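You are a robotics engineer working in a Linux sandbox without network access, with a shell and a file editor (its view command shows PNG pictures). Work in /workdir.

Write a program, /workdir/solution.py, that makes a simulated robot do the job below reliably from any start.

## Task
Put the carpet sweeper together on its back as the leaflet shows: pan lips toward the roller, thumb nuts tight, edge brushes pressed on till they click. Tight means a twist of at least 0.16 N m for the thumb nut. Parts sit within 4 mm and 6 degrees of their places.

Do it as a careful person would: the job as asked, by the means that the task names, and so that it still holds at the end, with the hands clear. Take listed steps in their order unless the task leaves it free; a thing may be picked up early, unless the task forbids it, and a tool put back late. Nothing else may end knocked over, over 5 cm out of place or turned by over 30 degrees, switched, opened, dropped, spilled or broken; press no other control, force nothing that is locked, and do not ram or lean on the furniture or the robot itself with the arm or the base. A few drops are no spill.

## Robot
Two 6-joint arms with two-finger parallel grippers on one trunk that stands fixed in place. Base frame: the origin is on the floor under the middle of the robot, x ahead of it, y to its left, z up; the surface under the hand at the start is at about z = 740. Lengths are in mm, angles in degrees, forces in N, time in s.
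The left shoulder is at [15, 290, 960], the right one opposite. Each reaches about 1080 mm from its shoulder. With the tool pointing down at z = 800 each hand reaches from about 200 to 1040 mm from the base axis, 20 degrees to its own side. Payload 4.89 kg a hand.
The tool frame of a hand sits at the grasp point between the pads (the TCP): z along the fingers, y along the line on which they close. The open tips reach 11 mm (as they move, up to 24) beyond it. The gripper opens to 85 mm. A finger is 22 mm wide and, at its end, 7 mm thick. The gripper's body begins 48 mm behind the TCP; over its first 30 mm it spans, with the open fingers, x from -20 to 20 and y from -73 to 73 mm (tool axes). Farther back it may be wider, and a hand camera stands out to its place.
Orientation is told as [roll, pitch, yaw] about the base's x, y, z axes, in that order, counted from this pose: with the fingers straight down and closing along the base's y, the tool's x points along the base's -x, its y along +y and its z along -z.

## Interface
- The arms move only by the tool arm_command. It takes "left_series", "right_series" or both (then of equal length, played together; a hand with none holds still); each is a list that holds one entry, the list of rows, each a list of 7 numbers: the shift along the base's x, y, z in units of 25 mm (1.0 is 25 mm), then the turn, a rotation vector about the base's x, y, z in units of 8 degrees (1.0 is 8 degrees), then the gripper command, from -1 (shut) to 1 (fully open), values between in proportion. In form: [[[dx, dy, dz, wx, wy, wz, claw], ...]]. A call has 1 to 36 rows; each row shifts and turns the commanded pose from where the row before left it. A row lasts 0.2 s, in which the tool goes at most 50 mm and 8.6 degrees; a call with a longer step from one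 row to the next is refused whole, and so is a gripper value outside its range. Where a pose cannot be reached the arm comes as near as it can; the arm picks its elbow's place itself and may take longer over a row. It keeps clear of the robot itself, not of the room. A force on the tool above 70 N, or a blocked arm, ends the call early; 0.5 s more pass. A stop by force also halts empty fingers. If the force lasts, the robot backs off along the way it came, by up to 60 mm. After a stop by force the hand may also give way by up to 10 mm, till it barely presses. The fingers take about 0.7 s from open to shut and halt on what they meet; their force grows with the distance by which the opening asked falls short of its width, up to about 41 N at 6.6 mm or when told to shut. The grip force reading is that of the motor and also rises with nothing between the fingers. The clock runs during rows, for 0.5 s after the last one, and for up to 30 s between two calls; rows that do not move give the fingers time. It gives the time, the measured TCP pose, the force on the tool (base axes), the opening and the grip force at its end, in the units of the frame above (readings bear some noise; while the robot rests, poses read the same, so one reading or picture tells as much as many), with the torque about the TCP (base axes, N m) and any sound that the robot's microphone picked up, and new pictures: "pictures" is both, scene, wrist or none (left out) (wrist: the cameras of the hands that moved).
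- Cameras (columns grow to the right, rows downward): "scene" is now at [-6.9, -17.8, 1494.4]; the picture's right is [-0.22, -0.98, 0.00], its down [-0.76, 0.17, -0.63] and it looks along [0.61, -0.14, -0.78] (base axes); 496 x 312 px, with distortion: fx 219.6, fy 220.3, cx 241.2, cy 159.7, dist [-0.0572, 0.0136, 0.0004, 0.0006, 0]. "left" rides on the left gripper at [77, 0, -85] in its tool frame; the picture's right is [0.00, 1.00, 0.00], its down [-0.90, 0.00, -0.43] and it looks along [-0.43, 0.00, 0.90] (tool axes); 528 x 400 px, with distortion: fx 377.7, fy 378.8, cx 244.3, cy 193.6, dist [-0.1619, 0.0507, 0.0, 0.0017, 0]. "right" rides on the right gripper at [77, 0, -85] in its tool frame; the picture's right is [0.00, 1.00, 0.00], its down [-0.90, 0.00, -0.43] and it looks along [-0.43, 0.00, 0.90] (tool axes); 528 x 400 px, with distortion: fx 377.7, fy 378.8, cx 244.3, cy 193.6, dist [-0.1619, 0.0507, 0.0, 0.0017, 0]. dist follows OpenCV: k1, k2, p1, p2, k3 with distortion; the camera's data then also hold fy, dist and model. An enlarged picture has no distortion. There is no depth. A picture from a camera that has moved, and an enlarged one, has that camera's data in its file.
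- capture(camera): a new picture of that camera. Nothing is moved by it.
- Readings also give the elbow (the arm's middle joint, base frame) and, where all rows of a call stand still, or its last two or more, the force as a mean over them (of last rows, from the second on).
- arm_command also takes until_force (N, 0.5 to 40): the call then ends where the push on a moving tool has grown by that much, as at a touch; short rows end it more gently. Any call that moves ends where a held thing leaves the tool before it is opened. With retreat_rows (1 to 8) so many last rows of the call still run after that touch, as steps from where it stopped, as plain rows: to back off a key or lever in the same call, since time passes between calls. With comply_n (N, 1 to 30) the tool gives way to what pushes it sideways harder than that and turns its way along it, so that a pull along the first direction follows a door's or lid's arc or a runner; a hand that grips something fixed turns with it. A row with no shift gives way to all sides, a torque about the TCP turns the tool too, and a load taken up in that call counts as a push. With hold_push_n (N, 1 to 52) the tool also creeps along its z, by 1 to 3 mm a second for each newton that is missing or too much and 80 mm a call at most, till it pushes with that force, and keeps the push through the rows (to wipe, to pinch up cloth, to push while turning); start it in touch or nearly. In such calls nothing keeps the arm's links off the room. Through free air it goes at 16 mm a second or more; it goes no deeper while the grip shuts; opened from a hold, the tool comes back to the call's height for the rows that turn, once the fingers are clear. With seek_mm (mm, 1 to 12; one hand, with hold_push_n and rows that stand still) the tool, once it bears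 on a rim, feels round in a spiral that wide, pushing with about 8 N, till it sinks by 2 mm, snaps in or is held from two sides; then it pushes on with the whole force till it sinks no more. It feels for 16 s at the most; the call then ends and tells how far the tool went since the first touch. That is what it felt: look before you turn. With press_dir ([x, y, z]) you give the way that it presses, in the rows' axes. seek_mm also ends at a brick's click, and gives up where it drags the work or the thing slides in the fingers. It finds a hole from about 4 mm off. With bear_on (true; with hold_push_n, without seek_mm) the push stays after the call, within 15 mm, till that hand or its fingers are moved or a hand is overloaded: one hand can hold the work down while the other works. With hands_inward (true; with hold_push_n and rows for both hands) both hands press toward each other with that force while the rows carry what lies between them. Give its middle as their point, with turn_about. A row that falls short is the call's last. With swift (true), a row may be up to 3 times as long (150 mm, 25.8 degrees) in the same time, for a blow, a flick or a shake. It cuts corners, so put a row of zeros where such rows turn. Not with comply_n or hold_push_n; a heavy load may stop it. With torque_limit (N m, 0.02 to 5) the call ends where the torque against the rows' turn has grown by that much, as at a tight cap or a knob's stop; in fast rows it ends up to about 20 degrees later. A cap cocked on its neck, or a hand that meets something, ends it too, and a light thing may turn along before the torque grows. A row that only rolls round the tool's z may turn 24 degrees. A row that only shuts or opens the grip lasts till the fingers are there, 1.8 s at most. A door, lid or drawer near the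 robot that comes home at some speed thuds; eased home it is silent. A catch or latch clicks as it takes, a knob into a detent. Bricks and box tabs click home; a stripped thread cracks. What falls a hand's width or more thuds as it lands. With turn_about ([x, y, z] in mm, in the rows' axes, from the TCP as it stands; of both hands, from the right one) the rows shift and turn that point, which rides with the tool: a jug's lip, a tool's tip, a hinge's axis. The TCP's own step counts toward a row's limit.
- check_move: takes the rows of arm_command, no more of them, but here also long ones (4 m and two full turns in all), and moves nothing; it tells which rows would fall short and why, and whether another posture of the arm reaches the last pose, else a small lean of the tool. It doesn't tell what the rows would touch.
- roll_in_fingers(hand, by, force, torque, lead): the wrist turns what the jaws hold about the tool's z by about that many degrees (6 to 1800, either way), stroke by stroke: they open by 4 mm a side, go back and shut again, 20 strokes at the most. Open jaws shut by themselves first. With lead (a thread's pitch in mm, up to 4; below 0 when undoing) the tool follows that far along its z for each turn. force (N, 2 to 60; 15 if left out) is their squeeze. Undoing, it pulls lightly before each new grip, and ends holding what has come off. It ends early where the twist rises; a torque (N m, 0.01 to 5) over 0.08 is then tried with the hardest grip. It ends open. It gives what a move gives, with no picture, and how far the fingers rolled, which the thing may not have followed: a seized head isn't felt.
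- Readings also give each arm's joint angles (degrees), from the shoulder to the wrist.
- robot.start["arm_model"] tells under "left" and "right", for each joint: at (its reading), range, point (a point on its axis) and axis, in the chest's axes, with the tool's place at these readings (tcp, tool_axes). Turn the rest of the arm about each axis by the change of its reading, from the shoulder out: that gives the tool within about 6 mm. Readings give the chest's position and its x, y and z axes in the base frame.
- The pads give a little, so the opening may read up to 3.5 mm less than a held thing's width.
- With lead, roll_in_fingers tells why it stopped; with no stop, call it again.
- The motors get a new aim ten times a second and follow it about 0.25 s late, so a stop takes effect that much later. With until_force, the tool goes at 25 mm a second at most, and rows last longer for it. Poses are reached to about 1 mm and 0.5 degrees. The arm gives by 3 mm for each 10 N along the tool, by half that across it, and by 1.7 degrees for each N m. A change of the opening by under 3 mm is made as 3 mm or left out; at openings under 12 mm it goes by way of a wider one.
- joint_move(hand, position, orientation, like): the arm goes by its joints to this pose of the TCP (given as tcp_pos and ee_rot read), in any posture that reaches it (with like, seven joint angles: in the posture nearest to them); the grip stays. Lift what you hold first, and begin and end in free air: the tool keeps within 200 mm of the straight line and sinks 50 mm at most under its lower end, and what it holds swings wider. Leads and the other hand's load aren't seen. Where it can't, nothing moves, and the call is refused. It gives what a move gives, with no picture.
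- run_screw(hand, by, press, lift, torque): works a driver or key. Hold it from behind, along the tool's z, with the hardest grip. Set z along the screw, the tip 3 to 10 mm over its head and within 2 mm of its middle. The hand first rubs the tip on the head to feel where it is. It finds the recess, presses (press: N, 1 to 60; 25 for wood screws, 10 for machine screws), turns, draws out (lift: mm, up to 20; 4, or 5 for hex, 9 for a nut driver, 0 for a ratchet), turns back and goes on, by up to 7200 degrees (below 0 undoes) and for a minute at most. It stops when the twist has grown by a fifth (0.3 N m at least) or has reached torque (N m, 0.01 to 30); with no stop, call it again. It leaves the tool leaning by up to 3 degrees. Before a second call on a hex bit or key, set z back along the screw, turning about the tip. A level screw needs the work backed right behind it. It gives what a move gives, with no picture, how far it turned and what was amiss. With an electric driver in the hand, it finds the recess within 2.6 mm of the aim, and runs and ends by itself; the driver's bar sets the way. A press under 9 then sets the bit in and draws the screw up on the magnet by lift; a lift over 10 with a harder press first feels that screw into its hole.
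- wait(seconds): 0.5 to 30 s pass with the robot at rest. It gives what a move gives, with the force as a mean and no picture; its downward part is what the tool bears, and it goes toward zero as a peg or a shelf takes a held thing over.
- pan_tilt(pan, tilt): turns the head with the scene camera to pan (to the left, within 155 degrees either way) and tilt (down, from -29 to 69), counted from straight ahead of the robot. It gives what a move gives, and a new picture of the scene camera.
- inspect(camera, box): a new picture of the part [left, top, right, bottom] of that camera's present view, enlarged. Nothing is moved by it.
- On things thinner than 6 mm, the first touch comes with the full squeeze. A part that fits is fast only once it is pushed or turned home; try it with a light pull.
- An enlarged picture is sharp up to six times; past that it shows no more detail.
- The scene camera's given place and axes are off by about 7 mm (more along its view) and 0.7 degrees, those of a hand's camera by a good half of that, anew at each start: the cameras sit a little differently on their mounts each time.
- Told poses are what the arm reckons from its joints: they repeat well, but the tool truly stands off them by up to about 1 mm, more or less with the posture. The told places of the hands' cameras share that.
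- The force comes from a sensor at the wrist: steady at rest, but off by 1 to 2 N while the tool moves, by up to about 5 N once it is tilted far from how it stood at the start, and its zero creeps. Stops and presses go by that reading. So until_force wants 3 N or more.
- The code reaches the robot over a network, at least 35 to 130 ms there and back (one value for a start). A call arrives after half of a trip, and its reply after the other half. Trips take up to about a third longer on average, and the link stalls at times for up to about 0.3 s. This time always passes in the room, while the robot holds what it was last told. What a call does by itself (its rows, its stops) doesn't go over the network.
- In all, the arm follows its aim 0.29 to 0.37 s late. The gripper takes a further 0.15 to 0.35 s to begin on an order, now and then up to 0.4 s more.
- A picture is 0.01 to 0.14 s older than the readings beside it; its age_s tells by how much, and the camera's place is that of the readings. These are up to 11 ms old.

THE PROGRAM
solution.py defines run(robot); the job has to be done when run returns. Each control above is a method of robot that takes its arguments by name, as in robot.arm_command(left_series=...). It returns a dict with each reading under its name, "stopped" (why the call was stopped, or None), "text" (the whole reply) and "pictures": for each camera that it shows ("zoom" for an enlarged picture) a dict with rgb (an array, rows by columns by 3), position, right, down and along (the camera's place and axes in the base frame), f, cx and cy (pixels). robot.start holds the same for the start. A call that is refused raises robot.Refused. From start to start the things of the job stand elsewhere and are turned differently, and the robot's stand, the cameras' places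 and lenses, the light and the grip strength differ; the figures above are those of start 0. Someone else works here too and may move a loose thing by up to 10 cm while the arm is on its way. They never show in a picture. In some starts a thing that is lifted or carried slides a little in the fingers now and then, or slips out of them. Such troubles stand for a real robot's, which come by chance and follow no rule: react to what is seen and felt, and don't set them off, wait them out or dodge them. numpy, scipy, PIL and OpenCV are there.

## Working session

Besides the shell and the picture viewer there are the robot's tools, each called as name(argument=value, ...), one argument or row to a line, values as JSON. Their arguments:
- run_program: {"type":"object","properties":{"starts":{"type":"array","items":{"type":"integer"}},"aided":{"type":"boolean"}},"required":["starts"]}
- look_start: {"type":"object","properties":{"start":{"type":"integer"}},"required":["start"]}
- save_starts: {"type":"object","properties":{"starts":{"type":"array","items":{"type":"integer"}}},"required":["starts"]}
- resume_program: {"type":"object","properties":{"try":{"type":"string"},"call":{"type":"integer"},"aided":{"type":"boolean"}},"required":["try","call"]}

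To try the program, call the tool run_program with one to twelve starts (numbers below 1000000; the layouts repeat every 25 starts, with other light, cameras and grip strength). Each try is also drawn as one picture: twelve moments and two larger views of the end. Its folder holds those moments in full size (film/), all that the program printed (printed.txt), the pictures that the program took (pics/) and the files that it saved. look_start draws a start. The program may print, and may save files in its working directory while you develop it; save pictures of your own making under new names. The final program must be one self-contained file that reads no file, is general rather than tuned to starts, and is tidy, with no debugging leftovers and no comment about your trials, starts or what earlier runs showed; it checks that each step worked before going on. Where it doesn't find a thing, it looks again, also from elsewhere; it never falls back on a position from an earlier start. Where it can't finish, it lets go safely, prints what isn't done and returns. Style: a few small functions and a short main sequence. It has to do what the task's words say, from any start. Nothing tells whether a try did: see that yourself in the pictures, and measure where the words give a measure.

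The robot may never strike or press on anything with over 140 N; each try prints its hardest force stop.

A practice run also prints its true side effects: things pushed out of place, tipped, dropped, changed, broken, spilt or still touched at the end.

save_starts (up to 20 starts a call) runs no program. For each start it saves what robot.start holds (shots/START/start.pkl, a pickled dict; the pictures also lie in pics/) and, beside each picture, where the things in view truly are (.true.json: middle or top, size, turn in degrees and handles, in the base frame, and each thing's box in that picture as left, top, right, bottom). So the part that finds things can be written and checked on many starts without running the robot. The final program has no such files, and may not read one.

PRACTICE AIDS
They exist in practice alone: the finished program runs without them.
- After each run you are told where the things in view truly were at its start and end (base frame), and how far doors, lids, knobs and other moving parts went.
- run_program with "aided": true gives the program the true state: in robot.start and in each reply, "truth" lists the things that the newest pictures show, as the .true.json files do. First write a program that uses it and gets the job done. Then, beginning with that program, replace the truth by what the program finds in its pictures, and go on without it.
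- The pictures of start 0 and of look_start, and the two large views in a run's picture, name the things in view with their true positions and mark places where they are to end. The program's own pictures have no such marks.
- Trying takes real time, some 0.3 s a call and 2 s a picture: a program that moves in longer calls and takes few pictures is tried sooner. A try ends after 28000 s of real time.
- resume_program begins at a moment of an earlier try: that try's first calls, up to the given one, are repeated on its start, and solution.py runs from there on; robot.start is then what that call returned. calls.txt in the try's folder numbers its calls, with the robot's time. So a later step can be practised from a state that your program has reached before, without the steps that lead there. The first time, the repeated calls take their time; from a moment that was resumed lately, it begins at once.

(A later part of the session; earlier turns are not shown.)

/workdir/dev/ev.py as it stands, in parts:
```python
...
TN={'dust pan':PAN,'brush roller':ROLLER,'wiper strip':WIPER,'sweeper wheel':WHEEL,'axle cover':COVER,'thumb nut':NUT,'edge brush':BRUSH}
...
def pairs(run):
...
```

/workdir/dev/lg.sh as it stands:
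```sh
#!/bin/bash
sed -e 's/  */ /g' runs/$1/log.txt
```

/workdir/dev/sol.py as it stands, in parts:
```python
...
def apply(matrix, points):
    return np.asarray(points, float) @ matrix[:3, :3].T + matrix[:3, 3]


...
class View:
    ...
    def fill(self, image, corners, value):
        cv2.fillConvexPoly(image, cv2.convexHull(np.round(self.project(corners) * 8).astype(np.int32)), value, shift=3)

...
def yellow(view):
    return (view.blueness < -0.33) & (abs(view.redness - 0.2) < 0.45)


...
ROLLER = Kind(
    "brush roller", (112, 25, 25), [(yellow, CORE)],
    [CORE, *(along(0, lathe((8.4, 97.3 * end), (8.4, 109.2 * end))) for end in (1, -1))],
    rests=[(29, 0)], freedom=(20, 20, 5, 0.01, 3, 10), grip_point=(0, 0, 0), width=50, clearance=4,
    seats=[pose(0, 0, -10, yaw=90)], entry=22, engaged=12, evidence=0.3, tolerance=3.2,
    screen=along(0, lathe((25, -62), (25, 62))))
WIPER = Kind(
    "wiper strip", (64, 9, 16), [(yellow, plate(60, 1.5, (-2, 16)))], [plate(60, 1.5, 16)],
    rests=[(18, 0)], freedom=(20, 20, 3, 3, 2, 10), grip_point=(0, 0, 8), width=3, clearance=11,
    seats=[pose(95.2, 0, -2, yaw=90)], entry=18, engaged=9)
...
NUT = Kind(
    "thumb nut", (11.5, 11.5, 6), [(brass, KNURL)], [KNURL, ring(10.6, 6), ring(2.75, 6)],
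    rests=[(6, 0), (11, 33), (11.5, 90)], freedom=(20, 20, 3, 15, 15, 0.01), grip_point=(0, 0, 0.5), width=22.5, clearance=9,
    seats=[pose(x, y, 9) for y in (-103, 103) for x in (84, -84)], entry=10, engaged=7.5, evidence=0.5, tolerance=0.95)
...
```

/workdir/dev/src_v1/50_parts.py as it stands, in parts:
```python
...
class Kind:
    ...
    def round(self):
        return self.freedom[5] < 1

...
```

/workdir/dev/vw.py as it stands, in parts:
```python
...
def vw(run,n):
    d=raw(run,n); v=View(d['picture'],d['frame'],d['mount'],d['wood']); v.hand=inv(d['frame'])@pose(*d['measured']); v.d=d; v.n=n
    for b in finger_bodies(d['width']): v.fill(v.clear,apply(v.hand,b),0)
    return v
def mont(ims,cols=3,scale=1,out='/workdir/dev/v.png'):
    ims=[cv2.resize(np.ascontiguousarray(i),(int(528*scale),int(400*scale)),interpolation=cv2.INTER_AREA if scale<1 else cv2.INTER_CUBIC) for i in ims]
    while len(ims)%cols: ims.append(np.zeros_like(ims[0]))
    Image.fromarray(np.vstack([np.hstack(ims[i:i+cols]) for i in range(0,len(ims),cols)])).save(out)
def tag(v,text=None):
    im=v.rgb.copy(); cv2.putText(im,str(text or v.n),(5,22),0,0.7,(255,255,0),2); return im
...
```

run_program(
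  starts=[2,13,15],
  aided=true,
)

```text
start 2: the program ran to its end; ended at 1167 s after 643 calls; force stops 1, the hardest at 92 N; side effects: none; picture: runs/015_start2/film.png
truly, at the start (base frame, mm): dust pan middle [733.0, -493.0, 766.0], turned -26.0 degrees; dust pan middle [568.0, -416.0, 769.0], turned 75.0 degrees; brush roller middle [470.0, -428.0, 780.0], turned -98.0 degrees; sweeper wheel middle [735.0, 198.0, 780.0], turned -98.0 degrees; sweeper wheel middle [722.0, 99.0, 780.0], turned -98.0 degrees; sweeper wheel middle [651.0, 209.0, 780.0], turned -98.0 degrees; sweeper wheel middle [638.0, 110.0, 780.0], turned -98.0 degrees; axle cover middle [555.0, 171.0, 760.0], turned -8.0 degrees; axle cover middle [475.0, 182.0, 760.0], turned -8.0 degrees; wiper strip middle [389.0, -422.0, 767.0], turned -98.0 degrees; thumb nut middle [394.0, -11.0, 751.0], turned 51.0 degrees; thumb nut middle [462.0, -12.0, 755.0], turned -177.0 degrees; thumb nut middle [430.0, 233.0, 751.0], turned -131.0 degrees; thumb nut middle [379.0, -109.0, 746.0], turned 86.0 degrees; edge brush middle [354.0, -240.0, 752.0], turned 64.0 degrees; edge brush middle [465.0, -117.0, 763.0], turned 111.0 degrees
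truly, at the end (base frame, mm): dust pan middle [734.0, -493.0, 766.0], turned -26.0 degrees; dust pan middle [568.0, -416.0, 769.0], turned 75.0 degrees; brush roller middle [470.0, -428.0, 780.0], turned -98.0 degrees; sweeper wheel middle [566.0, -246.0, 783.0], turned -97.0 degrees; sweeper wheel middle [637.0, -256.0, 783.0], turned -98.0 degrees; sweeper wheel middle [652.0, 209.0, 780.0], turned -98.0 degrees; sweeper wheel middle [643.0, 21.0, 771.0], turned -99.0 degrees; axle cover middle [555.0, 171.0, 760.0], turned -8.0 degrees; axle cover middle [476.0, 182.0, 760.0], turned -8.0 degrees; wiper strip middle [507.0, -304.0, 750.0], turned -41.0 degrees; thumb nut middle [394.0, -11.0, 750.0], turned 52.0 degrees; thumb nut middle [463.0, -12.0, 755.0], turned -177.0 degrees; thumb nut middle [430.0, 233.0, 751.0], turned -131.0 degrees; thumb nut middle [379.0, -109.0, 746.0], turned 86.0 degrees; edge brush middle [552.0, -290.0, 796.0], turned -17.0 degrees; edge brush middle [679.0, -9.0, 795.0], turned -144.0 degrees
FAILED edge brush
FAILED edge brush
FAILED edge brush
FAILED edge brush
FAILED wiper strip
fitted 2 mishaps 13 real 2079

start 13: the program ran to its end; ended at 1055 s after 546 calls; force stops 1, the hardest at 70 N; side effects: none; picture: runs/015_start13/film.png
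truly, at the start (base frame, mm): dust pan middle [806.0, -458.0, 766.0], turned -170.0 degrees; dust pan middle [635.0, -416.0, 769.0], turned -104.0 degrees; brush roller middle [548.0, -388.0, 780.0], turned -104.0 degrees; sweeper wheel middle [884.0, 202.0, 780.0], turned -104.0 degrees; sweeper wheel middle [859.0, 105.0, 780.0], turned -104.0 degrees; sweeper wheel middle [802.0, 223.0, 780.0], turned -104.0 degrees; sweeper wheel middle [777.0, 126.0, 780.0], turned -104.0 degrees; axle cover middle [702.0, 197.0, 760.0], turned -14.0 degrees; axle cover middle [624.0, 217.0, 760.0], turned -14.0 degrees; wiper strip middle [469.0, -373.0, 767.0], turned -104.0 degrees; thumb nut middle [596.0, 58.0, 755.0], turned -44.0 degrees; thumb nut middle [773.0, 69.0, 755.0], turned 62.0 degrees; thumb nut middle [560.0, 92.0, 755.0], turned 151.0 degrees; thumb nut middle [552.0, 49.0, 755.0], turned -22.0 degrees; edge brush middle [564.0, -234.0, 763.0], turned 87.0 degrees; edge brush middle [469.0, -241.0, 763.0], turned 14.0 degrees
truly, at the end (base frame, mm): dust pan middle [807.0, -459.0, 766.0], turned -170.0 degrees; dust pan middle [636.0, -416.0, 769.0], turned -104.0 degrees; brush roller middle [549.0, -388.0, 780.0], turned -104.0 degrees; sweeper wheel middle [665.0, -219.0, 783.0], turned -104.0 degrees; sweeper wheel middle [734.0, -237.0, 783.0], turned -105.0 degrees; sweeper wheel middle [802.0, 223.0, 780.0], turned -104.0 degrees; sweeper wheel middle [764.0, 27.0, 769.0], turned -131.0 degrees; axle cover middle [702.0, 197.0, 760.0], turned -14.0 degrees; axle cover middle [625.0, 217.0, 760.0], turned -14.0 degrees; wiper strip middle [588.0, -264.0, 763.0], turned -22.0 degrees; thumb nut middle [597.0, 58.0, 755.0], turned -44.0 degrees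; thumb nut middle [774.0, 69.0, 755.0], turned 62.0 degrees; thumb nut middle [561.0, 92.0, 755.0], turned 151.0 degrees; thumb nut middle [553.0, 49.0, 755.0], turned -22.0 degrees; edge brush middle [720.0, 25.0, 795.0], turned 119.0 degrees; edge brush middle [731.0, -283.0, 795.0], turned 113.0 degrees
FAILED edge brush
FAILED edge brush
FAILED edge brush
FAILED edge brush
FAILED wiper strip
fitted 2 mishaps 4 real 1941

start 15: the program ran to its end; ended at 3097 s after 1755 calls; force stops 2, the hardest at 94 N; side effects: duster was pushed out of place; picture: runs/015_start15/film.png
truly, at the start (base frame, mm): dust pan middle [768.0, -483.0, 766.0], turned 131.0 degrees; dust pan middle [586.0, -439.0, 769.0], turned -93.0 degrees; brush roller middle [496.0, -428.0, 780.0], turned -93.0 degrees; sweeper wheel middle [713.0, 215.0, 780.0], turned -93.0 degrees; sweeper wheel middle [707.0, 115.0, 780.0], turned -93.0 degrees; sweeper wheel middle [628.0, 220.0, 780.0], turned -93.0 degrees; sweeper wheel middle [622.0, 120.0, 780.0], turned -93.0 degrees; axle cover middle [535.0, 175.0, 760.0], turned -3.0 degrees; axle cover middle [455.0, 180.0, 760.0], turned -3.0 degrees; wiper strip middle [415.0, -429.0, 767.0], turned -93.0 degrees; thumb nut middle [705.0, 54.0, 755.0], turned 97.0 degrees; thumb nut middle [395.0, 52.0, 751.0], turned -77.0 degrees; thumb nut middle [390.0, -39.0, 751.0], turned 149.0 degrees; thumb nut middle [402.0, 195.0, 751.0], turned 132.0 degrees; edge brush middle [373.0, -138.0, 752.0], turned -98.0 degrees; edge brush middle [475.0, -126.0, 763.0], turned -39.0 degrees
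truly, at the end (base frame, mm): dust pan middle [780.0, -375.0, 760.0], turned 84.0 degrees; dust pan middle [678.0, -217.0, 769.0], turned -65.0 degrees; brush roller middle [531.0, -210.0, 780.0], turned -93.0 degrees; sweeper wheel middle [749.0, 433.0, 780.0], turned -93.0 degrees; sweeper wheel middle [632.0, -247.0, 775.0], turned -93.0 degrees; sweeper wheel middle [664.0, 437.0, 780.0], turned -93.0 degrees; sweeper wheel middle [580.0, -242.0, 775.0], turned -93.0 degrees; axle cover middle [570.0, 387.0, 760.0], turned -3.0 degrees; axle cover middle [491.0, 396.0, 760.0], turned -3.0 degrees; wiper strip middle [488.0, -185.0, 750.0], turned -93.0 degrees; thumb nut middle [743.0, 272.0, 755.0], turned 99.0 degrees; thumb nut middle [384.0, 53.0, 751.0], turned -94.0 degrees; thumb nut middle [379.0, -38.0, 751.0], turned 87.0 degrees; thumb nut middle [393.0, 214.0, 746.0], turned -142.0 degrees; edge brush middle [585.0, 9.0, 803.0], turned -107.0 degrees; edge brush middle [685.0, 301.0, 798.0], turned 48.0 degrees
FAILED edge brush
FAILED edge brush
FAILED edge brush
FAILED edge brush
FAILED wiper strip
FAILED wheel
FAILED wheel
fitted 0 mishaps 30 real 5717
```

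```bash
cd /workdir; dev/lg.sh 015_start13 | cut -c1-190 | sed -n '9,62p'
```

```text
79/43 survey v20 thumb nut [-214 175 -33]t23 [-171 150 -33]t35 [-1 204 -38]t3 [-213 127 -33]t25 [-95 -266 -33]t31 [-97 -245 -30]t15
88/47 refine edge brush (v21,v22) 7 0.35 1.25 1.68
88/47 examine right v22 edge brush [-220.5 -172.9 -30.7] -> (edge brush,[-220.3 -172.2 -29.2 -0.6 1.1 5.1]) err[-1.7 0.3 -0.8] tilt0
88/47 plan Plan(-2,right,edge brush,part[-220.3 -172.2 -29.2 0 0 0],grasp[0 0 13.1 0 0 0],seat[44 -148 1.5 0 0 90])
96/50 took edge brush w 28.30
101/53 refine edge brush (v23) 1 1.60
101/53 in_hand v23 [-0.8 0 -11.5 0 -22 0] err[-1.1 -1.2 -12.5] tilt1
104/55 insert True [0 -0.4 -2]
113/61 refine edge brush (v24,v25) 1 0.69
113/61 refine edge brush (v24,v25) 3 0.83 1.06 1.72
113/61 seen_at v25 [45.2 -148.5 3.4 -5.7 4.3 90] err[0.5 -0.1 -1.2] tilt0
122/64 took edge brush w 28.10
124/65 * r heard: snap [44.7 -148.8 12.1 -0.3 -0.6 89.9] w 28.10 F [-13.8 -1.8 47.4]
124/65 press_on False
134/71 refine edge brush (v26,v27) 1 0.46
134/71 refine edge brush (v26,v27) 3 0.47 1.27 1.73
134/71 seen_at v27 [45.3 -148 1.5 -3.7 1.6 90] err[-0.6 1.1 -2.1] tilt0
143/74 took edge brush w 28.10
146/75 * r [45.4 -148.2 -8 -0.1 0.2 90.2] w 27.60 F [-15.3 -5.3 45.5]
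146/75 press_on False
155/81 refine edge brush (v28,v29) 1 0.52
155/81 refine edge brush (v28,v29) 2 0.52 1.23
155/81 seen_at v29 [46.2 -148.2 0.8 -4.5 1.5 90] err[0.4 0.9 -2.8] tilt0
164/84 took edge brush w 27.60
166/85 * r [45.6 -149.1 -6.9 0 -0.2 90.3] w 27.60 F [-17.2 -1.1 46.9]
166/85 press_on False
176/91 refine edge brush (v30,v31) 1 0.59
176/91 refine edge brush (v30,v31) 2 0.60 1.21
176/91 seen_at v31 [46.4 -148.4 1.3 -4.7 1.3 90] err[0.5 0.7 -2.3] tilt0
185/94 took edge brush w 28.10
188/95 * r [45.6 -148 -5.9 -0.2 -0.1 90.2] w 27.60 F [-14.3 -1.5 46.8]
188/95 press_on False
192/97 FAILED a edge brush could not be fastened
204/102 refine edge brush (v32,v33) 7 0.27 1.66 1.67
204/102 examine left v33 edge brush [-182.2 -5.6 -30.8] -> (edge brush,[-180.9 -5 -29.6 -0.4 1.2 6.4]) 
204/102 plan Plan(3,left,edge brush,part[-180.9 -5 -29.6 0 0 0],grasp[0 0 13.1 0 0 0],seat[44 148 1.5 0 0 90])
211/105 took edge brush w 27.10
217/108 refine edge brush (v34) 1 1.42
217/108 in_hand v34 [0.1 0 -11.2 0 -18.3 0] 
222/110 insert True [0 -0.3 -1.8]
231/116 refine edge brush (v35,v36) 1 0.39
231/116 refine edge brush (v35,v36) 3 0.36 1.18 1.68
231/116 seen_at v36 [45.2 147.5 3.6 -1.1 -2.6 6.9] 
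240/119 took edge brush w 28.10
243/120 * l heard: snap [45.1 148.9 11.2 -0.7 0.3 89.9] w 27.60 F [-11.2 8.8 48.3]
243/120 press_on False
253/126 refine edge brush (v37,v38) 1 0.37
253/126 refine edge brush (v37,v38) 2 0.37 1.43
253/126 seen_at v38 [45.5 147.7 2.5 -2.9 -0.9 56.8] 
261/129 took edge brush w 27.60
264/130 * l [45.1 149.3 -17.6 -0.1 -0.2 89.9] w 27.60 F [-15.5 13.9 40.8]
264/130 press_on False
274/136 refine edge brush (v39,v40) 1 0.34
274/136 refine edge brush (v39,v40) 3 0.33 1.34 1.68
```

```bash
cd /workdir && dev/lg.sh 015_start15 | grep -v refine | cut -c1-190 | sed -n '9,110p'
```

```text
76/43 survey v20 thumb nut [-234 179 -42]t32 [-235 323 -42]t35 [-234 88 -43]t35 [76 199 -38]t3
86/47 examine right v22 edge brush [-209.2 -95.7 -30.9] -> (edge brush,[-208.8 -95.1 -30.1 0.3 2.9 28]) 
86/47 plan Plan(-3,right,edge brush,part[-208.8 -95.1 -30.1 0 0 0],grasp[0 0 13.1 0 0 0],seat[44 -148 1.5 0 0 90])
93/50 took edge brush w 28.20
98/53 in_hand v23 [-0.5 0 -0.1 0 0.5 0] 
102/55 * r touch [44.5 -147.8 16.5 -0.1 -0.6 89.8] w 28.20 F [0.5 -0.1 0.8]
103/56 * r touch [44.3 -147.7 16.5 -0.1 -0.6 90.3] w 28.20 F [-0.1 0.3 1.4]
103/56 insert True [0.3 0 1.8]
111/62 seen_at v25 [44.4 -147.7 3.1 1.4 3.8 90] 
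120/65 took edge brush w 28.20
123/66 * r heard: snap [44.5 -148.7 12.1 -0.3 -0.3 89.6] w 28.20 F [-14.7 -3 47.7]
123/66 press_on False
132/72 seen_at v27 [45.4 -147.7 1.5 1.6 3.2 90] 
140/75 took edge brush w 28.20
143/76 * r [45 -149 -8 0 0.1 90.1] w 27.50 F [-14.2 -6.9 43.5]
143/76 press_on False
153/82 seen_at v29 [46 -147.4 1.1 1.5 3 90] 
162/85 took edge brush w 28.20
164/86 * r [45.3 -147.9 -5.8 -0.1 0.1 90.1] w 28.20 F [-15.2 -5.3 45.5]
164/86 press_on False
174/92 seen_at v31 [46 -148.2 1.6 -3.2 1.8 6.6] 
183/95 took edge brush w 28.20
186/96 * r [45.5 -148.2 -3.3 -0.2 -0.1 90.1] w 28.20 F [-14.6 -1.5 47]
186/96 press_on False
190/98 FAILED a edge brush could not be fastened
196/102 examine right v33 edge brush [-157 -93.8 -30.8] -> (None,None) 
201/106 examine right v35 edge brush [-144.2 7.8 -30.9] -> (edge brush,[-144 5.8 -30.7 1.2 -0.1 149.8]) err[-1.2 0.5 -2.1] tilt0
201/106 plan Plan(-1,right,edge brush,part[-144 5.8 -30.7 0 0 0],grasp[0 0 13.1 0 0 0],seat[44 148 1.5 0 0 90])
206/108 * r touch [-143.9 6.4 -20.3 0.1 -0.1 0.1] w 37.10 F [0.3 0.4 0.3]
208/110 took edge brush w 28.20
214/113 in_hand v36 [-0.6 0 -11.7 0 -19 0] err[-0.9 -0.8 -13.4] tilt0
217/115 insert True [-0.5 -0.2 -1.5]
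226/121 seen_at v38 [45.3 147.1 2.9 -0.6 -1 21.1] err[0.1 0.5 -1.5] tilt0
235/124 took edge brush w 28.20
237/125 * r heard: snap [45.4 152.6 10.3 -0.7 -0.2 90.1] w 28.20 F [-4.8 8.1 42.9]
237/125 press_on False
248/131 seen_at v40 [42.5 148.3 8.3 -2.1 -4.2 26.6] err[-0.7 0.8 -1.1] tilt2
256/134 took edge brush w 28.20
259/135 * r [43.2 150 -16.9 -0.1 0 90.1] w 27.50 F [-6.1 4.3 38.4]
259/135 press_on False
268/141 seen_at v42 [43.3 147.5 1.9 -2 0.4 90] err[-0.9 1 -1.5] tilt0
277/144 took edge brush w 28.20
280/145 * r [43.5 151.7 -14.8 -0.3 -0.3 90.2] w 28.20 F [-8 6.5 34.6]
280/145 press_on False
290/151 seen_at v44 [43.9 148.2 1.5 -2.7 -1.7 22.7] err[-0.2 0.6 -0.9] tilt2
298/154 took edge brush w 28.20
301/155 * r [44.2 150.4 -10.2 -0.2 0.4 90.1] w 28.20 F [-8 5.4 46.8]
301/155 press_on False
305/157 FAILED a edge brush could not be fastened
311/161 examine right v46 edge brush [-245.6 -12.9 -35.6] -> (edge brush,[-245.9 -12.4 -40.8 -52.6 75.6 124.9]) err[-1 0.3 -1.2] tilt81
311/161 plan Plan(177,right,edge brush,part[-245.9 -12.4 -40.8 0 81.3 178.3],grasp[-17.4 0 3 0 60 180],seatNone)
316/163 * r touch [-252.5 -14.7 -26.6 0 -21.6 -1.7] w 36.80 F [0.5 0.3 0.1]
318/165 took edge brush w 21.80
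328/168 * r touch [-195.1 -41.7 -18.2 0.1 46.2 -90.1] w 21.80 F [0.7 0.3 0.1]
329/169 * r touch [-195.1 -41.8 -18.2 0.3 46.3 -89.9] w 21.80 F [0.9 0.5 0.7]
332/171 set_down None
338/175 examine right v48 edge brush [-195.1 -25.7 -25.2] -> (edge brush,[-194.4 -32.9 -30.2 1.8 -0.5 129.3]) err[-0.7 0.8 -1.6] tilt0
338/175 plan Plan(-4,right,edge brush,part[-194.4 -32.9 -30.2 0 0 0],grasp[0 0 13.1 0 0 0],seat[-44 -148 1.5 0 0 90])
345/178 took edge brush w 28.20
351/181 in_hand v49 [-0.4 0 0.8 0 -1.1 0] err[-0.2 -0.2 -0.5] tilt0
354/183 * r touch [-44.2 -147.1 24.8 0 0.8 89.8] w 28.20 F [0.4 -0.7 0.9]
355/184 * r touch [-44.2 -147 24.8 0 1 89.9] w 28.20 F [0.1 -0.4 0.9]
357/186 * r touch [-43.3 -147.2 24.8 0.1 1.4 90.4] w 28.20 F [0.1 -0.4 1.6]
358/187 * r touch [-43.3 -147.2 24.8 0.1 1.3 90.3] w 28.20 F [-0.3 -1.1 0.9]
361/189 * r touch [-43.3 -147.1 16.5 -0.1 0.8 89.8] w 28.20 F [-0.5 -0.7 1.1]
362/190 * r touch [-43.3 -147 16.5 0 0.8 89.8] w 28.20 F [-0.1 -0.7 0.8]
362/190 insert True [0.7 0.4 2.8]
371/196 seen_at v51 [-42.6 -147.9 2 -0.5 0.5 90] err[0 1.2 -2.4] tilt0
379/199 took edge brush w 27.50
382/200 * r heard: snap [-42.8 -149.2 12.3 -0.6 0 90.2] w 27.50 F [-13 -5.4 48.2]
382/200 press_on False
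391/206 seen_at v53 [-42.4 -148.2 1.5 -0.4 0.8 90] err[0.1 0.8 -1.9] tilt0
400/209 took edge brush w 28.20
403/210 * r [-42.6 -149.5 -3.5 0 0 90.1] w 28.20 F [-11.8 -3.8 45]
403/210 press_on False
413/216 seen_at v55 [-42.9 -148.8 2.6 -0.7 -0.1 27.6] err[-1.3 0.2 -0.8] tilt0
421/219 took edge brush w 28.20
424/220 * r the force on the tool passed its limit at 70 N (the readings are from after the stop) [-42.9 -149 -3.3 0 0.5 90.2] w 28.20 F [-2.7 2.8 4.7]
424/220 press_on False
432/226 seen_at v57 [-42.7 -148.3 1.9 -1.5 -0.6 26.1] err[-0.1 0.8 -1.5] tilt0
441/229 took edge brush w 28.20
444/230 * r [-42.5 -149 12.3 -0.6 -0.1 90.1] w 27.50 F [-13.2 -5.1 47.5]
444/230 press_on False
448/232 FAILED a edge brush could not be fastened
469/245 survey v63 edge brush [60 154 -30]t7 [-161 -189 -31]t4 [54 -140 -30]t7 [-43 -141 -30]t3 [-22 -147 -30]t2 [52 127 -30]t3 [76 132 -34]t87 [76 -146 -30]t4 [-23 -172 -30]t1 [74 182 -30]t
481/250 examine right v65 edge brush [51.9 127.1 -30.1] -> (edge brush,[44.4 147.7 2.3 -0.6 -0.9 26]) err[-0.9 1.1 -1.1] tilt0
481/250 plan Plan(30,right,edge brush,part[44.4 147.7 2.3 0 0 0],grasp[0 0 13.1 0 0 90],seat[-44 148 1.5 0 0 0])
490/253 took edge brush w 28.20
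493/255 MISHAP the edge brush is not between the fingers right [-41.1 152.5 39.4 -1.6 0.9 92.8] w 33.60
493/255 come_free None
495/257 * r touch [-40.2 153 39.6 -1.7 1.3 94.2] w 32.60 F [2.5 -0.8 -2.3]
497/258 * r touch [-39.7 154.3 29.7 -2.2 2.2 96] w 32.00 F [2.2 -0.1 -1.9]
499/259 * r touch [-37.9 155 19.7 -2.5 3.4 97.6] w 30.70 F [1.9 -0.2 -1.6]
500/260 * r touch [-37.3 155.7 10.9 -2.4 4.1 99.2] w 30.40 F [2.4 0 -1.9]
502/261 * r touch [-36.2 156.2 10.9 -1.8 4.5 100.5] w 29.40 F [1.9 -0.3 -1]
504/263 come_free None
526/276 survey v71 edge brush [60 154 -30]t7 [-161 -189 -31]t4 [54 -140 -30]t7 [-43 -141 -30]t3 [-22 -147 -30]t2 [76 132 -34]t87 [76 -146 -30]t4 [-23 -172 -30]t1 [74 182 -30]t8 [-48 -164 -29
533/280 examine left v73 edge brush [73.8 181.6 -29.6] -> (None,None) 
545/285 examine right v75 edge brush [30.4 -135.5 13.2] -> (edge brush,[38.6 -127.6 1.7 0.9 1.2 58.2]) 
552/289 examine right v77 edge brush [-22.7 -171.6 -30.1] -> (edge brush,[-46.7 -150.1 2.2 -1.5 0.1 57.4]) err[-0.2 0.2 -0.2] tilt2
552/289 plan Plan(30,right,edge brush,part[-46.7 -150.1 2.2 0 0 0],grasp[0 0 13.1 0 0 90],seat[-44 148 1.5 0 0 0])
559/292 took edge brush w 27.20
```

```bash
cd /workdir && for s in 13 2; do echo == $s; dev/lg.sh 015_start$s | awk '/examine.*wiper/{f=1} f' | cut -c1-200 | head -n 62; done
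```

```text
== 13
549/269 examine right v66 wiper strip [-186.9 -301.1 -29.2] -> (wiper strip,[-185.5 -299.9 -26.2 2 -0.3 90.1]) err[-0.7 0.3 -1.8] tilt0
549/269 plan Plan(3,right,wiper strip,part[-185.5 -299.9 -26.2 0 0 90.1],grasp[0 0 28.4 0 0 180],seat[95.2 0 -2 0 0 -90])
554/271 * r touch [-185.4 -301.2 -6.5 0.1 0.2 -89.9] w 14.70 F [0.6 -0.1 0.8]
557/273 took wiper strip w 2.80
564/277 DROPPED on purpose wiper strip 0.30
564/277 MISHAP test drop right [-100.8 -210.7 89.6 0 -0.5 -36.1] w 0.00
564/277 come_free None
568/280 come_free None
589/293 survey v72 wiper strip [-105 -161 -30]t12
589/293 survey v72 wiper strip lying flat
600/298 refine wiper strip (v73,v74) 1
600/298 refine wiper strip lying flat (v73,v74) 1 0.30
600/298 examine right v74 wiper strip [-105.4 -161.4 -29.9] -> (wiper strip lying flat,[-98.7 -164.7 -29.3 -58.7 -0.4 172.8]) err[-1.1 0.6 -0.8] tilt147
621/311 survey v80 wiper strip [-100 -161 -33]t9 [-106 -281 -27]t22
621/311 survey v80 wiper strip lying flat [-96 -157 -42]t8
631/316 refine wiper strip (v81,v82) 1 0.56
631/316 refine wiper strip lying flat (v81,v82) 1
631/316 examine right v82 wiper strip [-105.9 -280.5 -26.9] -> (wiper strip,[-103.2 -279.6 -25.5 23.1 -2 89.6]) 
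631/316 plan Plan(29,right,wiper strip,part[-103.2 -279.6 -25.5 23.1 -2 89.6],grasp[0 0 28.4 0 0 0],seat[95.2 0 -2 0 0 90])
636/318 * r touch [-78.9 -282.7 30.4 23.3 -1.9 89.8] w 14.50 F [0.9 0.1 1.9]
637/319 * r touch [-79.1 -282.6 30.6 23.4 -1.9 89.8] w 14.50 F [0.5 0 1.8]
637/319 MISHAP something is in the fingers' way right [-79.1 -282.6 30.6 23.4 -1.9 89.8] w 14.50
637/319 come_free None
638/320 come_free None
660/333 survey v88 wiper strip [-100 -161 -33]t9
660/333 survey v88 wiper strip lying flat [-96 -157 -42]t8
670/338 refine wiper strip (v89,v90) 1
670/338 refine wiper strip lying flat (v89,v90) 1 0.25
670/338 examine right v90 wiper strip [-99.9 -161.5 -32.5] -> (wiper strip lying flat,[-99.1 -164.7 -29.6 -58.5 -0.1 172.8]) err[-1.5 0.6 -1.2] tilt147
676/342 refine wiper strip (v91,v92) 1
676/342 refine wiper strip lying flat (v91,v92) 1 0.29
676/342 examine right v92 wiper strip lying flat [-96.5 -157.1 -41.9] -> (wiper strip lying flat,[-99.3 -164.7 -29.5 -58.6 0 172.8]) err[-1.7 0.5 -1.1] tilt147
697/355 survey v98 wiper strip [-100 -160 -32]t14
697/355 survey v98 wiper strip lying flat [-99 -291 -46]t2 [-93 -154 -45]t7
708/360 refine wiper strip (v99,v100) 1
708/360 refine wiper strip lying flat (v99,v100) 1 0.23
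708/360 examine right v100 wiper strip [-100 -160 -32.2] -> (wiper strip lying flat,[-99.2 -164.8 -30 -58.5 0 172.7]) err[-1.6 0.5 -1.6] tilt147
715/364 refine wiper strip (v101,v102) 1 0.59
715/364 refine wiper strip lying flat (v101,v102) 1
715/364 examine right v102 wiper strip lying flat [-99.2 -291 -45.8] -> (wiper strip,[-101.1 -286 -43 1.5 -0.3 90]) 
715/364 plan Plan(62,right,wiper strip,part[-101.1 -286 -43 0 0 90],grasp[0 0 28.4 0 0 0],seat[95.2 0 -2 0 0 90])
718/365 * r the force on the tool passed its limit at 70 N (the readings are from after the stop) [-100.6 -286.1 36.2 0.4 0.2 89.8] w 15.60 F [-0.5 0.3 5]
718/365 MISHAP stopped in row 8 (right hand): the force on the tool passed right [-100.6 -286.1 36.2 0.4 0.2 89.8] w 15.60
718/365 come_free None
720/366 come_free None
741/379 survey v108 wiper strip [-105 -162 -28]t5
741/379 survey v108 wiper strip lying flat [-93 -154 -45]t7
752/384 refine wiper strip (v109,v110) 1
752/384 refine wiper strip lying flat (v109,v110) 1 0.21
752/384 examine right v110 wiper strip [-104.6 -161.5 -27.9] -> (wiper strip lying flat,[-99 -164.8 -29.6 -58.5 -0.1 172.8]) err[-1.4 0.4 -1.2] tilt147
757/388 refine wiper strip (v111,v112) 1
757/388 refine wiper strip lying flat (v111,v112) 1 0.27
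757/388 examine right v112 wiper strip lying flat [-93.2 -153.6 -45] -> (wiper strip lying flat,[-99 -164.8 -29.8 -58.4 -0.1 172.7]) err[-1.4 0.5 -1.4] tilt147
780/401 survey v118 wiper strip [-105 -163 -34]t12
780/401 survey v118 wiper strip lying flat
790/406 refine wiper strip (v119,v120) 1
790/406 refine wiper strip lying flat (v119,v120) 1 0.29
790/406 examine right v120 wiper strip [-105 -163.3 -33.8] -> (wiper strip lying flat,[-98.8 -164.7 -29.5 -58.6 -0.3 172.8]) err[-1.2 0.5 -1.1] tilt147
812/419 survey v126 wiper strip [-100 -161 -33]t10
812/419 survey v126 wiper strip lying flat [-96 -157 -42]t7
823/424 refine wiper strip (v127,v128) 1
823/424 refine wiper strip lying flat (v127,v128) 1 0.22
== 2
558/294 examine right v68 wiper strip [-187.6 -300.2 -31.4] -> (wiper strip,[-186.8 -300.2 -26.8 -0.4 -0.3 90.1]) err[0.8 0.5 -1] tilt0
558/294 plan Plan(1,right,wiper strip,part[-186.8 -300.2 -26.8 0 0 90.1],grasp[0 0 28.4 0 0 180],seat[95.2 0 -2 0 0 -90])
563/296 * r touch [-186.7 -302.7 -7.3 0.2 -0.1 -90.1] w 14.40 F [-0.6 0.3 0.8]
566/298 took wiper strip w 2.90
571/301 * r heard: thud [-102.1 -210.4 89.6 -0.3 0.4 -35.4] w 17.90 F [-0.7 0.1 0.1]
573/302 DROPPED on purpose wiper strip 0.30
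573/302 MISHAP test drop right [-102.1 -210.4 89.6 -0.3 0.4 -35.4] w 0.00
573/302 come_free None
577/305 come_free None
596/318 survey v74 wiper strip
596/318 survey v74 wiper strip lying flat [-84 -168 -45]t1
607/323 refine wiper strip (v75,v76) 1
607/323 refine wiper strip lying flat (v75,v76) 1 0.32
607/323 examine right v76 wiper strip lying flat [-84.4 -168.1 -44.9] -> (wiper strip lying flat,[-85.5 -167.8 -42.2 5.5 0 146.8]) err[1.3 0.8 0.6] tilt90
627/336 survey v82 wiper strip
627/336 survey v82 wiper strip lying flat [-85 -169 -45]t1
638/341 refine wiper strip (v83,v84) 1
638/341 refine wiper strip lying flat (v83,v84) 1 0.20
638/341 examine right v84 wiper strip lying flat [-84.8 -169 -44.5] -> (wiper strip lying flat,[-85.8 -168.1 -42.5 0 0.2 146.9]) err[1 0.5 0.3] tilt90
638/341 plan Plan(233,right,wiper strip lying flat,part[-85.8 -168.1 -42.5 0 0 146.9],grasp[35.9 0 23.6 0 12 180],seatNone)
641/342 * r the force on the tool passed its limit at 92 N (the readings are from after the stop) [-109.4 -152.1 25.6 0.1 12.6 -32.8] w 44.50 F [-1.8 -0.3 3.8]
641/342 MISHAP stopped in row 8 (right hand): the force on the tool passed right [-109.4 -152.1 25.6 0.1 12.6 -32.8] w 44.50
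641/342 come_free None
642/343 come_free None
661/356 survey v90 wiper strip
661/356 survey v90 wiper strip lying flat [-84 -168 -44]t1
671/361 refine wiper strip (v91,v92) 1
671/361 refine wiper strip lying flat (v91,v92) 1 0.27
671/361 examine right v92 wiper strip lying flat [-84.4 -167.9 -44] -> (wiper strip lying flat,[-85.7 -168.1 -42.8 3.9 0.1 146.8]) err[1.2 0.5 0] tilt90
671/361 plan Plan(253,right,wiper strip lying flat,part[-85.7 -168.1 -42.8 3.9 0.1 146.8],grasp[35.9 0.4 25.6 0 12 180],seatNone)
675/363 * r touch [-105.8 -146.2 25.3 -1.8 11.7 -33.2] w 45.10 F [-1.8 0.3 4]
675/363 MISHAP something is in the fingers' way right [-105.8 -146.2 25.3 -1.8 11.7 -33.2] w 45.10
675/363 come_free None
676/364 come_free None
696/377 survey v98 wiper strip
696/377 survey v98 wiper strip lying flat [-85 -168 -44]t1
707/382 refine wiper strip (v99,v100) 1
707/382 refine wiper strip lying flat (v99,v100) 1 0.18
707/382 examine right v100 wiper strip lying flat [-85.2 -168.3 -43.6] -> (wiper strip lying flat,[-85.8 -168.1 -42.4 5.1 0.1 146.8]) err[1 0.5 0.4] tilt90
707/382 plan Plan(234,right,wiper strip lying flat,part[-85.8 -168.1 -42.4 5.1 0.1 146.8],grasp[40 0.4 24.3 0 0 180],seatNone)
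712/384 * r touch [-117 -143.7 4.8 -5.2 -0.1 -33.1] w 44.80 F [-0.2 0.2 0.6]
713/385 * r touch [-117 -143.6 4.8 -5.2 -0.1 -33.1] w 44.80 F [0 0.5 0]
713/385 MISHAP something is in the fingers' way right [-117 -143.6 4.8 -5.2 -0.1 -33.1] w 44.80
713/385 come_free None
714/386 come_free None
734/399 survey v106 wiper strip
734/399 survey v106 wiper strip lying flat [-85 -168 -45]t1
745/404 refine wiper strip (v107,v108) 1
745/404 refine wiper strip lying flat (v107,v108) 1 0.33
745/404 examine right v108 wiper strip lying flat [-84.9 -167.7 -44.5] -> (wiper strip lying flat,[-85.9 -168.2 -42.3 -1.9 0 146.9]) err[0.9 0.4 0.5] tilt90
745/404 plan Plan(232,right,wiper strip lying flat,part[-85.9 -168.2 -42.3 0 0 146.9],grasp[35.9 0 23.6 0 12 180],seatNone)
748/406 * r touch [-109.1 -151.7 24.6 1.2 11.8 -32.5] w 45.10 F [-2.8 1 4.8]
749/407 * r touch [-109.2 -152.6 24.7 0.9 12 -32.5] w 44.80 F [-1.7 0.1 3]
749/407 MISHAP something is in the fingers' way right [-109.2 -152.6 24.7 0.9 12 -32.5] w 44.80
749/407 come_free None
751/408 come_free None
770/421 survey v114 wiper strip
770/421 survey v114 wiper strip lying flat [-85 -168 -45]t1
780/426 refine wiper strip (v115,v116) 1
780/426 refine wiper strip lying flat (v115,v116) 1 0.27
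780/426 examine right v116 wiper strip lying flat [-84.7 -168.2 -44.6] -> (wiper strip lying flat,[-85.9 -168.3 -42.6 -1 0.2 146.9]) err[0.9 0.3 0.2] tilt90
780/426 plan Plan(234,right,wiper strip lying flat,part[-85.9 -168.3 -42.6 0 0 146.9],grasp[35.9 0 23.6 0 12 180],seatNone)
```

```bash
cd /workdir && for s in 13 2; do echo == $s; dev/lg.sh 015_start$s | awk '/FAILED.*wiper/{f=1} f' | cut -c1-200 | grep -v "come_free" | head -n 22; done; cd dev; python3 - <<'EOF'
from vw import *
mont([tag(vw('015_start13',n)) for n in (23,73,74)]+[tag(vw('015_start2',n)) for n in (75,76)]+[tag(vw('015_start13',81))])
EOF
```

```text
== 13
923/482 FAILED no wiper strip was found that the hands can take
929/486 refine wheel (v155,v156) 2 0.42 0.43
929/486 refine fallen wheel (v155,v156) 41 0.35 0.35 0.36
929/486 examine right v156 wheel [-11.9 259.8 -15.8] -> (wheel,[-11.3 260.4 -13.3 0.1 0 -179.9]) err[-0.9 0.7 -1.9] tilt11
929/486 plan Plan(13,right,wheel,part[-11.3 260.4 -13.3 0 0 -179.9],grasp[8.3 0 32.7 0 -24 180],seat[36 -103 -10 0 0 -180])
945/489 took wheel w 12.00
951/493 DROPPED on purpose wheel 0.35
951/493 MISHAP test drop right [-1.6 133 90.2 0 -23.9 0.3] w 0.00
978/509 survey v162 wheel [-11 361 -17]t3 [72 260 -15]t1 [73 360 -16]t1 [-125 -334 -9]t13
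978/509 survey v162 fallen wheel [-10 360 -38]t93 [-119 -345 -27]t72 [87 360 -50]t95 [12 369 -48]t104 [110 255 -48]t78
990/513 refine wheel (v163,v164) 3 0.43 0.43 0.46
990/513 refine fallen wheel (v163,v164) 23 0.37 0.39 0.39
990/513 examine left v164 wheel [72.4 259.9 -14.8] -> (wheel,[74 260.3 -12.8 0.2 0 0]) err[0.2 0.3 0.1] tilt11
990/513 plan Plan(15,left,wheel,part[74 260.3 -12.8 0 0 0],grasp[-8.3 0 32.7 0 -24 0],seat[36 -103 -10 0 0 0])
1000/516 took wheel w 12.00
1005/519 refine wheel (v165) 1 0.28
1005/519 in_hand v165 [-0.6 0 0.8 0 0 0] err[-0.5 -0.3 0.8] tilt11
1008/521 insert True [1.2 0.3 -0.1]
1016/527 refine wheel (v166,v167) 1 0.48
1016/527 seen_at v167 [36.4 -102.5 -8.3 0.2 0 -0.1] err[-0.8 -0.2 1.7] tilt11
1016/527 DONE wheel [36 -103 -10]
1023/531 refine wheel (v168,v169) 3 0.44 0.44 0.44
== 2
1028/576 FAILED a wiper strip could not be fitted
1039/581 refine wheel (v175,v176) 2 0.41 0.42
1039/581 refine fallen wheel (v175,v176) 19 0.39 0.39 0.40
1039/581 examine right v176 wheel [-10.6 258.9 -15.4] -> (wheel,[-10 260.2 -12.8 0.3 -0.1 0.1]) err[0.4 1.4 0] tilt11
1039/581 plan Plan(-4,right,wheel,part[-10 260.2 -12.8 0 0 0.1],grasp[0 0 34.5 0 0 0],seat[36 -103 -10 0 0 0])
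1051/584 took wheel w 12.20
1057/588 DROPPED on purpose wheel 0.35
1057/588 MISHAP test drop right [5.9 132.6 89.8 0 0 -0.2] w 0.00
1082/604 survey v182 wheel [-10 359 -17]t3 [74 259 -15]t1 [74 359 -15]t1 [-126 -249 -17]t12 [-126 -314 -16]t19
1082/604 survey v182 fallen wheel [-122 -268 -19]t54 [-63 -461 -49]t90 [87 267 -31]t89 [120 -343 8]t118 [-103 -336 -51]t53 [-5 374 -30]t100
1100/609 refine wheel (v183,v184) 1 0.42
1100/609 refine fallen wheel (v183,v184) 1
1100/609 examine right v184 wheel [73.8 258.9 -14.5] -> (wheel,[75.1 259.7 -13.1 -0.1 0 -180]) err[-0.2 0.8 -0.3] tilt11
1100/609 plan Plan(-4,right,wheel,part[75.1 259.7 -13.1 0 0 -180],grasp[0 0 34.5 0 0 180],seat[36 -103 -10 0 0 -180])
1110/612 took wheel w 12.20
1114/615 refine wheel (v185) 1 0.25
1114/615 in_hand v185 [0.1 0 0.4 0 0 0] err[0.9 0.2 0] tilt12
1118/617 * r touch [36.6 -103.7 24.1 -0.1 -0.1 -0.3] w 12.20 F [0.2 0.5 1.2]
1118/617 insert True [0.8 -0.8 0]
1126/623 refine wheel (v186,v187) 1 0.47
1126/623 seen_at v187 [36.4 -103.3 -9.2 0.2 0 0] err[0.5 0.9 0.6] tilt11
1126/623 DONE wheel [36 -103 -10]
```

View /workdir/dev/v.png

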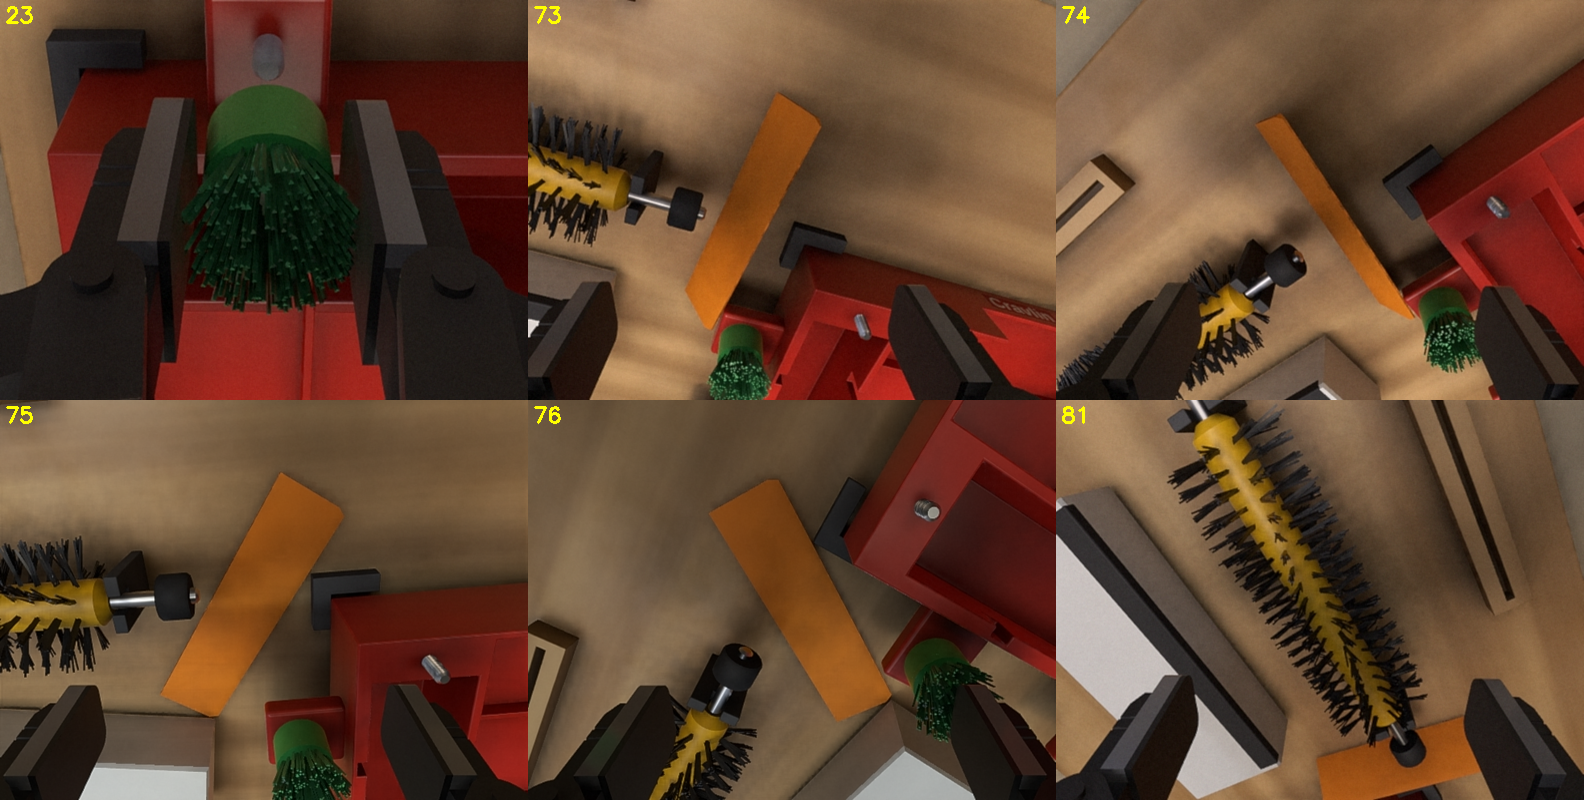

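```bash
cd /workdir && for f in runs/01[45]_*/log.txt; do grep -H -B3 "left the tool" $f | grep -v "outline\|refine\|after pick\|locate\|examine" | sed 's/runs.//; s/.log.txt//; s/hardest press[^|]*|//; s/stops so far[^|]*|//; s/  */ /g' | cut -c1-220; done; cd dev; python3 - <<'EOF'
from ev import *
for run in [f'014_start{s}' for s in (1,4,7,13,25,27,36,42)]:
    out={}
    for a,b,name,P,tl in pairs(run):
        k=TN[name]
        if k in (WIPER,ROLLER,NUT):
            for n in (a,b):
                v=vw(run,n); m=np.zeros_like(v.clear); v.fill(m,apply(P,k.mark),1); m=cv2.erode((m>0).astype(np.uint8)*yellow(v),np.ones((5,5),np.uint8))>0
                if m.sum()>50: out.setdefault(name,[]).append(np.percentile(v.redness[m],[3,50,97]))
    print(run,{n[:5]:np.round(np.mean(x,0),2).tolist() for n,x in out.items()})
EOF
```

```text
014_start25-217/115 choose -> Plan(1,right,part[-187. -300.3 -26. 0. 0. 90. ],grasp[ 0. 0. 28.4 0. 0. 180. ],seat[ 95.2 0. -2. 0. 0. -90. ]) 
014_start25:225/119 * stopped in row 4 (right hand): the held thing left the tool [-187.2 -300.2 46.7 0. -0.2 -90.1] w 0.00 F [ 0.2 -0.1 -0.9]
014_start27-100/57 choose -> Plan(1,right,part[ 166.2 -324.5 -28.4 -0.3 -4. 161.8],grasp[ 0. 0. 23.9 0. 0. 180. ],seat[ 61.2 0. -20. 0. 0. 90. ]) 
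014_start27:109/61 * stopped in row 4 (right hand): the held thing left the tool [ 168.6 -325.1 40.4 0.1 3.9 -18.5] w 30.00 F [-0.7 0.3 -0.2]
--
014_start27-270/148 choose -> Plan(1,right,part[-185.1 -301.5 -26.4 0. 0. 90.1],grasp[ 0. 0. 28.4 0. 0. 180. ],seat[ 95.2 0. -2. 0. 0. -90. ]) 
014_start27:278/152 * stopped in row 4 (right hand): the held thing left the tool [-185.1 -302. 47.3 0. -0.3 -90. ] w 0.00 F [-0.3 0.7 0. ]
--
014_start27-504/290 choose -> Plan(30,left,part[-182.2 309.9 -32.3 0. 0. 90. ],grasp[ 42. -0. 17. 0. 0. 180.],seat[ 0. 103. 1.5 0. 0. -180. ]) 
014_start27-511/294 pick_up -> True 
014_start27:513/296 * stopped in row 5 (left hand): the held thing left the tool [-148.1 295. 89.4 -0.2 0.1 -69.1] w 16.00 F [-1. -0.4 -0.4]
014_start36-169/100 choose -> Plan(20,right,part[-105.2 -295.1 -13.4 0. 0. 90.1],grasp[ 0. 0. 17.1 0. 0. 180. ],seat[ 0. 0. -10. 0. 0. -90.]) 
014_start36:182/104 * stopped in row 4 (right hand): the held thing left the tool [-103.7 -297.3 47.7 0.3 -0.1 -89.9] w 38.30 F [-0.3 -0.1 -0.1]
--
014_start36-245/141 choose -> Plan(4,right,part[-186. -300.2 -26.2 0. 0. 90.1],grasp[ 0. 0. 28.4 0. 0. 180. ],seat[ 95.2 0. -2. 0. 0. -90. ]) 
014_start36:252/145 * stopped in row 4 (right hand): the held thing left the tool [-186.1 -300. 46.3 0. -0.2 -89.9] w 0.00 F [-0.6 0. -0.7]
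--
014_start36-521/313 choose -> Plan(17,left,part[-182.3 310.1 -32.4 0. 0. 90. ],grasp[ 42. -0. 17. 0. 0. 180.],seat[ 0. 103. 1.5 0. 0. -180. ]) 
014_start36:528/317 * stopped in row 4 (left hand): the held thing left the tool [-182.4 352.1 29.7 0.3 -0.1 -90.1] w 32.70 F [ 0. 0.4 -0.5]
--
014_start36-797/479 choose -> Plan(130,left,part[-234.5 193.9 -40.6 0. 33.9 177. ],grasp[ -0.8 0. 21. 0. 12. 180. ],seatNone) 
014_start36-805/483 pick_up -> True 
014_start36:807/485 * heard: thud | stopped in row 7 (left hand): the held thing left the tool [-202.6 157.5 91.3 0.2 7. -0.6] w 0.00 F [ 0.7 0.3 -0.2]
014_start4-120/68 choose -> Plan(9,right,part[ 168.9 -297.2 -27.4 -0.7 -3.7 160.7],grasp[ 0. 0. 23.9 0. 0. 180. ],seat[-61.2 0. -20. 0. 0. -90. ]) 
014_start4:129/72 * stopped in row 4 (right hand): the held thing left the tool [ 170.9 -298.2 41.3 0.8 3.6 -19.4] w 44.60 F [-0.3 0.4 -1.1]
014_start1 {'brush': [-0.01, 0.04, 0.17], 'wiper': [0.27, 0.38, 0.46], 'thumb': [0.04, 0.07, 0.3]}
014_start4 {'brush': [-0.02, 0.04, 0.2], 'wiper': [0.27, 0.39, 0.45], 'thumb': [0.03, 0.05, 0.27]}
014_start7 {'brush': [0.02, 0.06, 0.17], 'wiper': [0.3, 0.4, 0.46], 'thumb': [0.03, 0.06, 0.32]}
014_start13 {'brush': [0.0, 0.06, 0.21], 'wiper': [0.29, 0.4, 0.47], 'thumb': [0.02, 0.06, 0.34]}
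014_start25 {'brush': [0.01, 0.07, 0.23], 'wiper': [0.26, 0.41, 0.49], 'thumb': [0.04, 0.11, 0.34]}
014_start27 {'brush': [0.01, 0.07, 0.21], 'wiper': [0.29, 0.38, 0.44], 'thumb': [0.01, 0.07, 0.33]}
014_start36 {'wiper': [0.29, 0.41, 0.49], 'thumb': [0.05, 0.08, 0.32]}
014_start42 {'wiper': [0.29, 0.4, 0.48], 'thumb': [0.03, 0.06, 0.32]}
```

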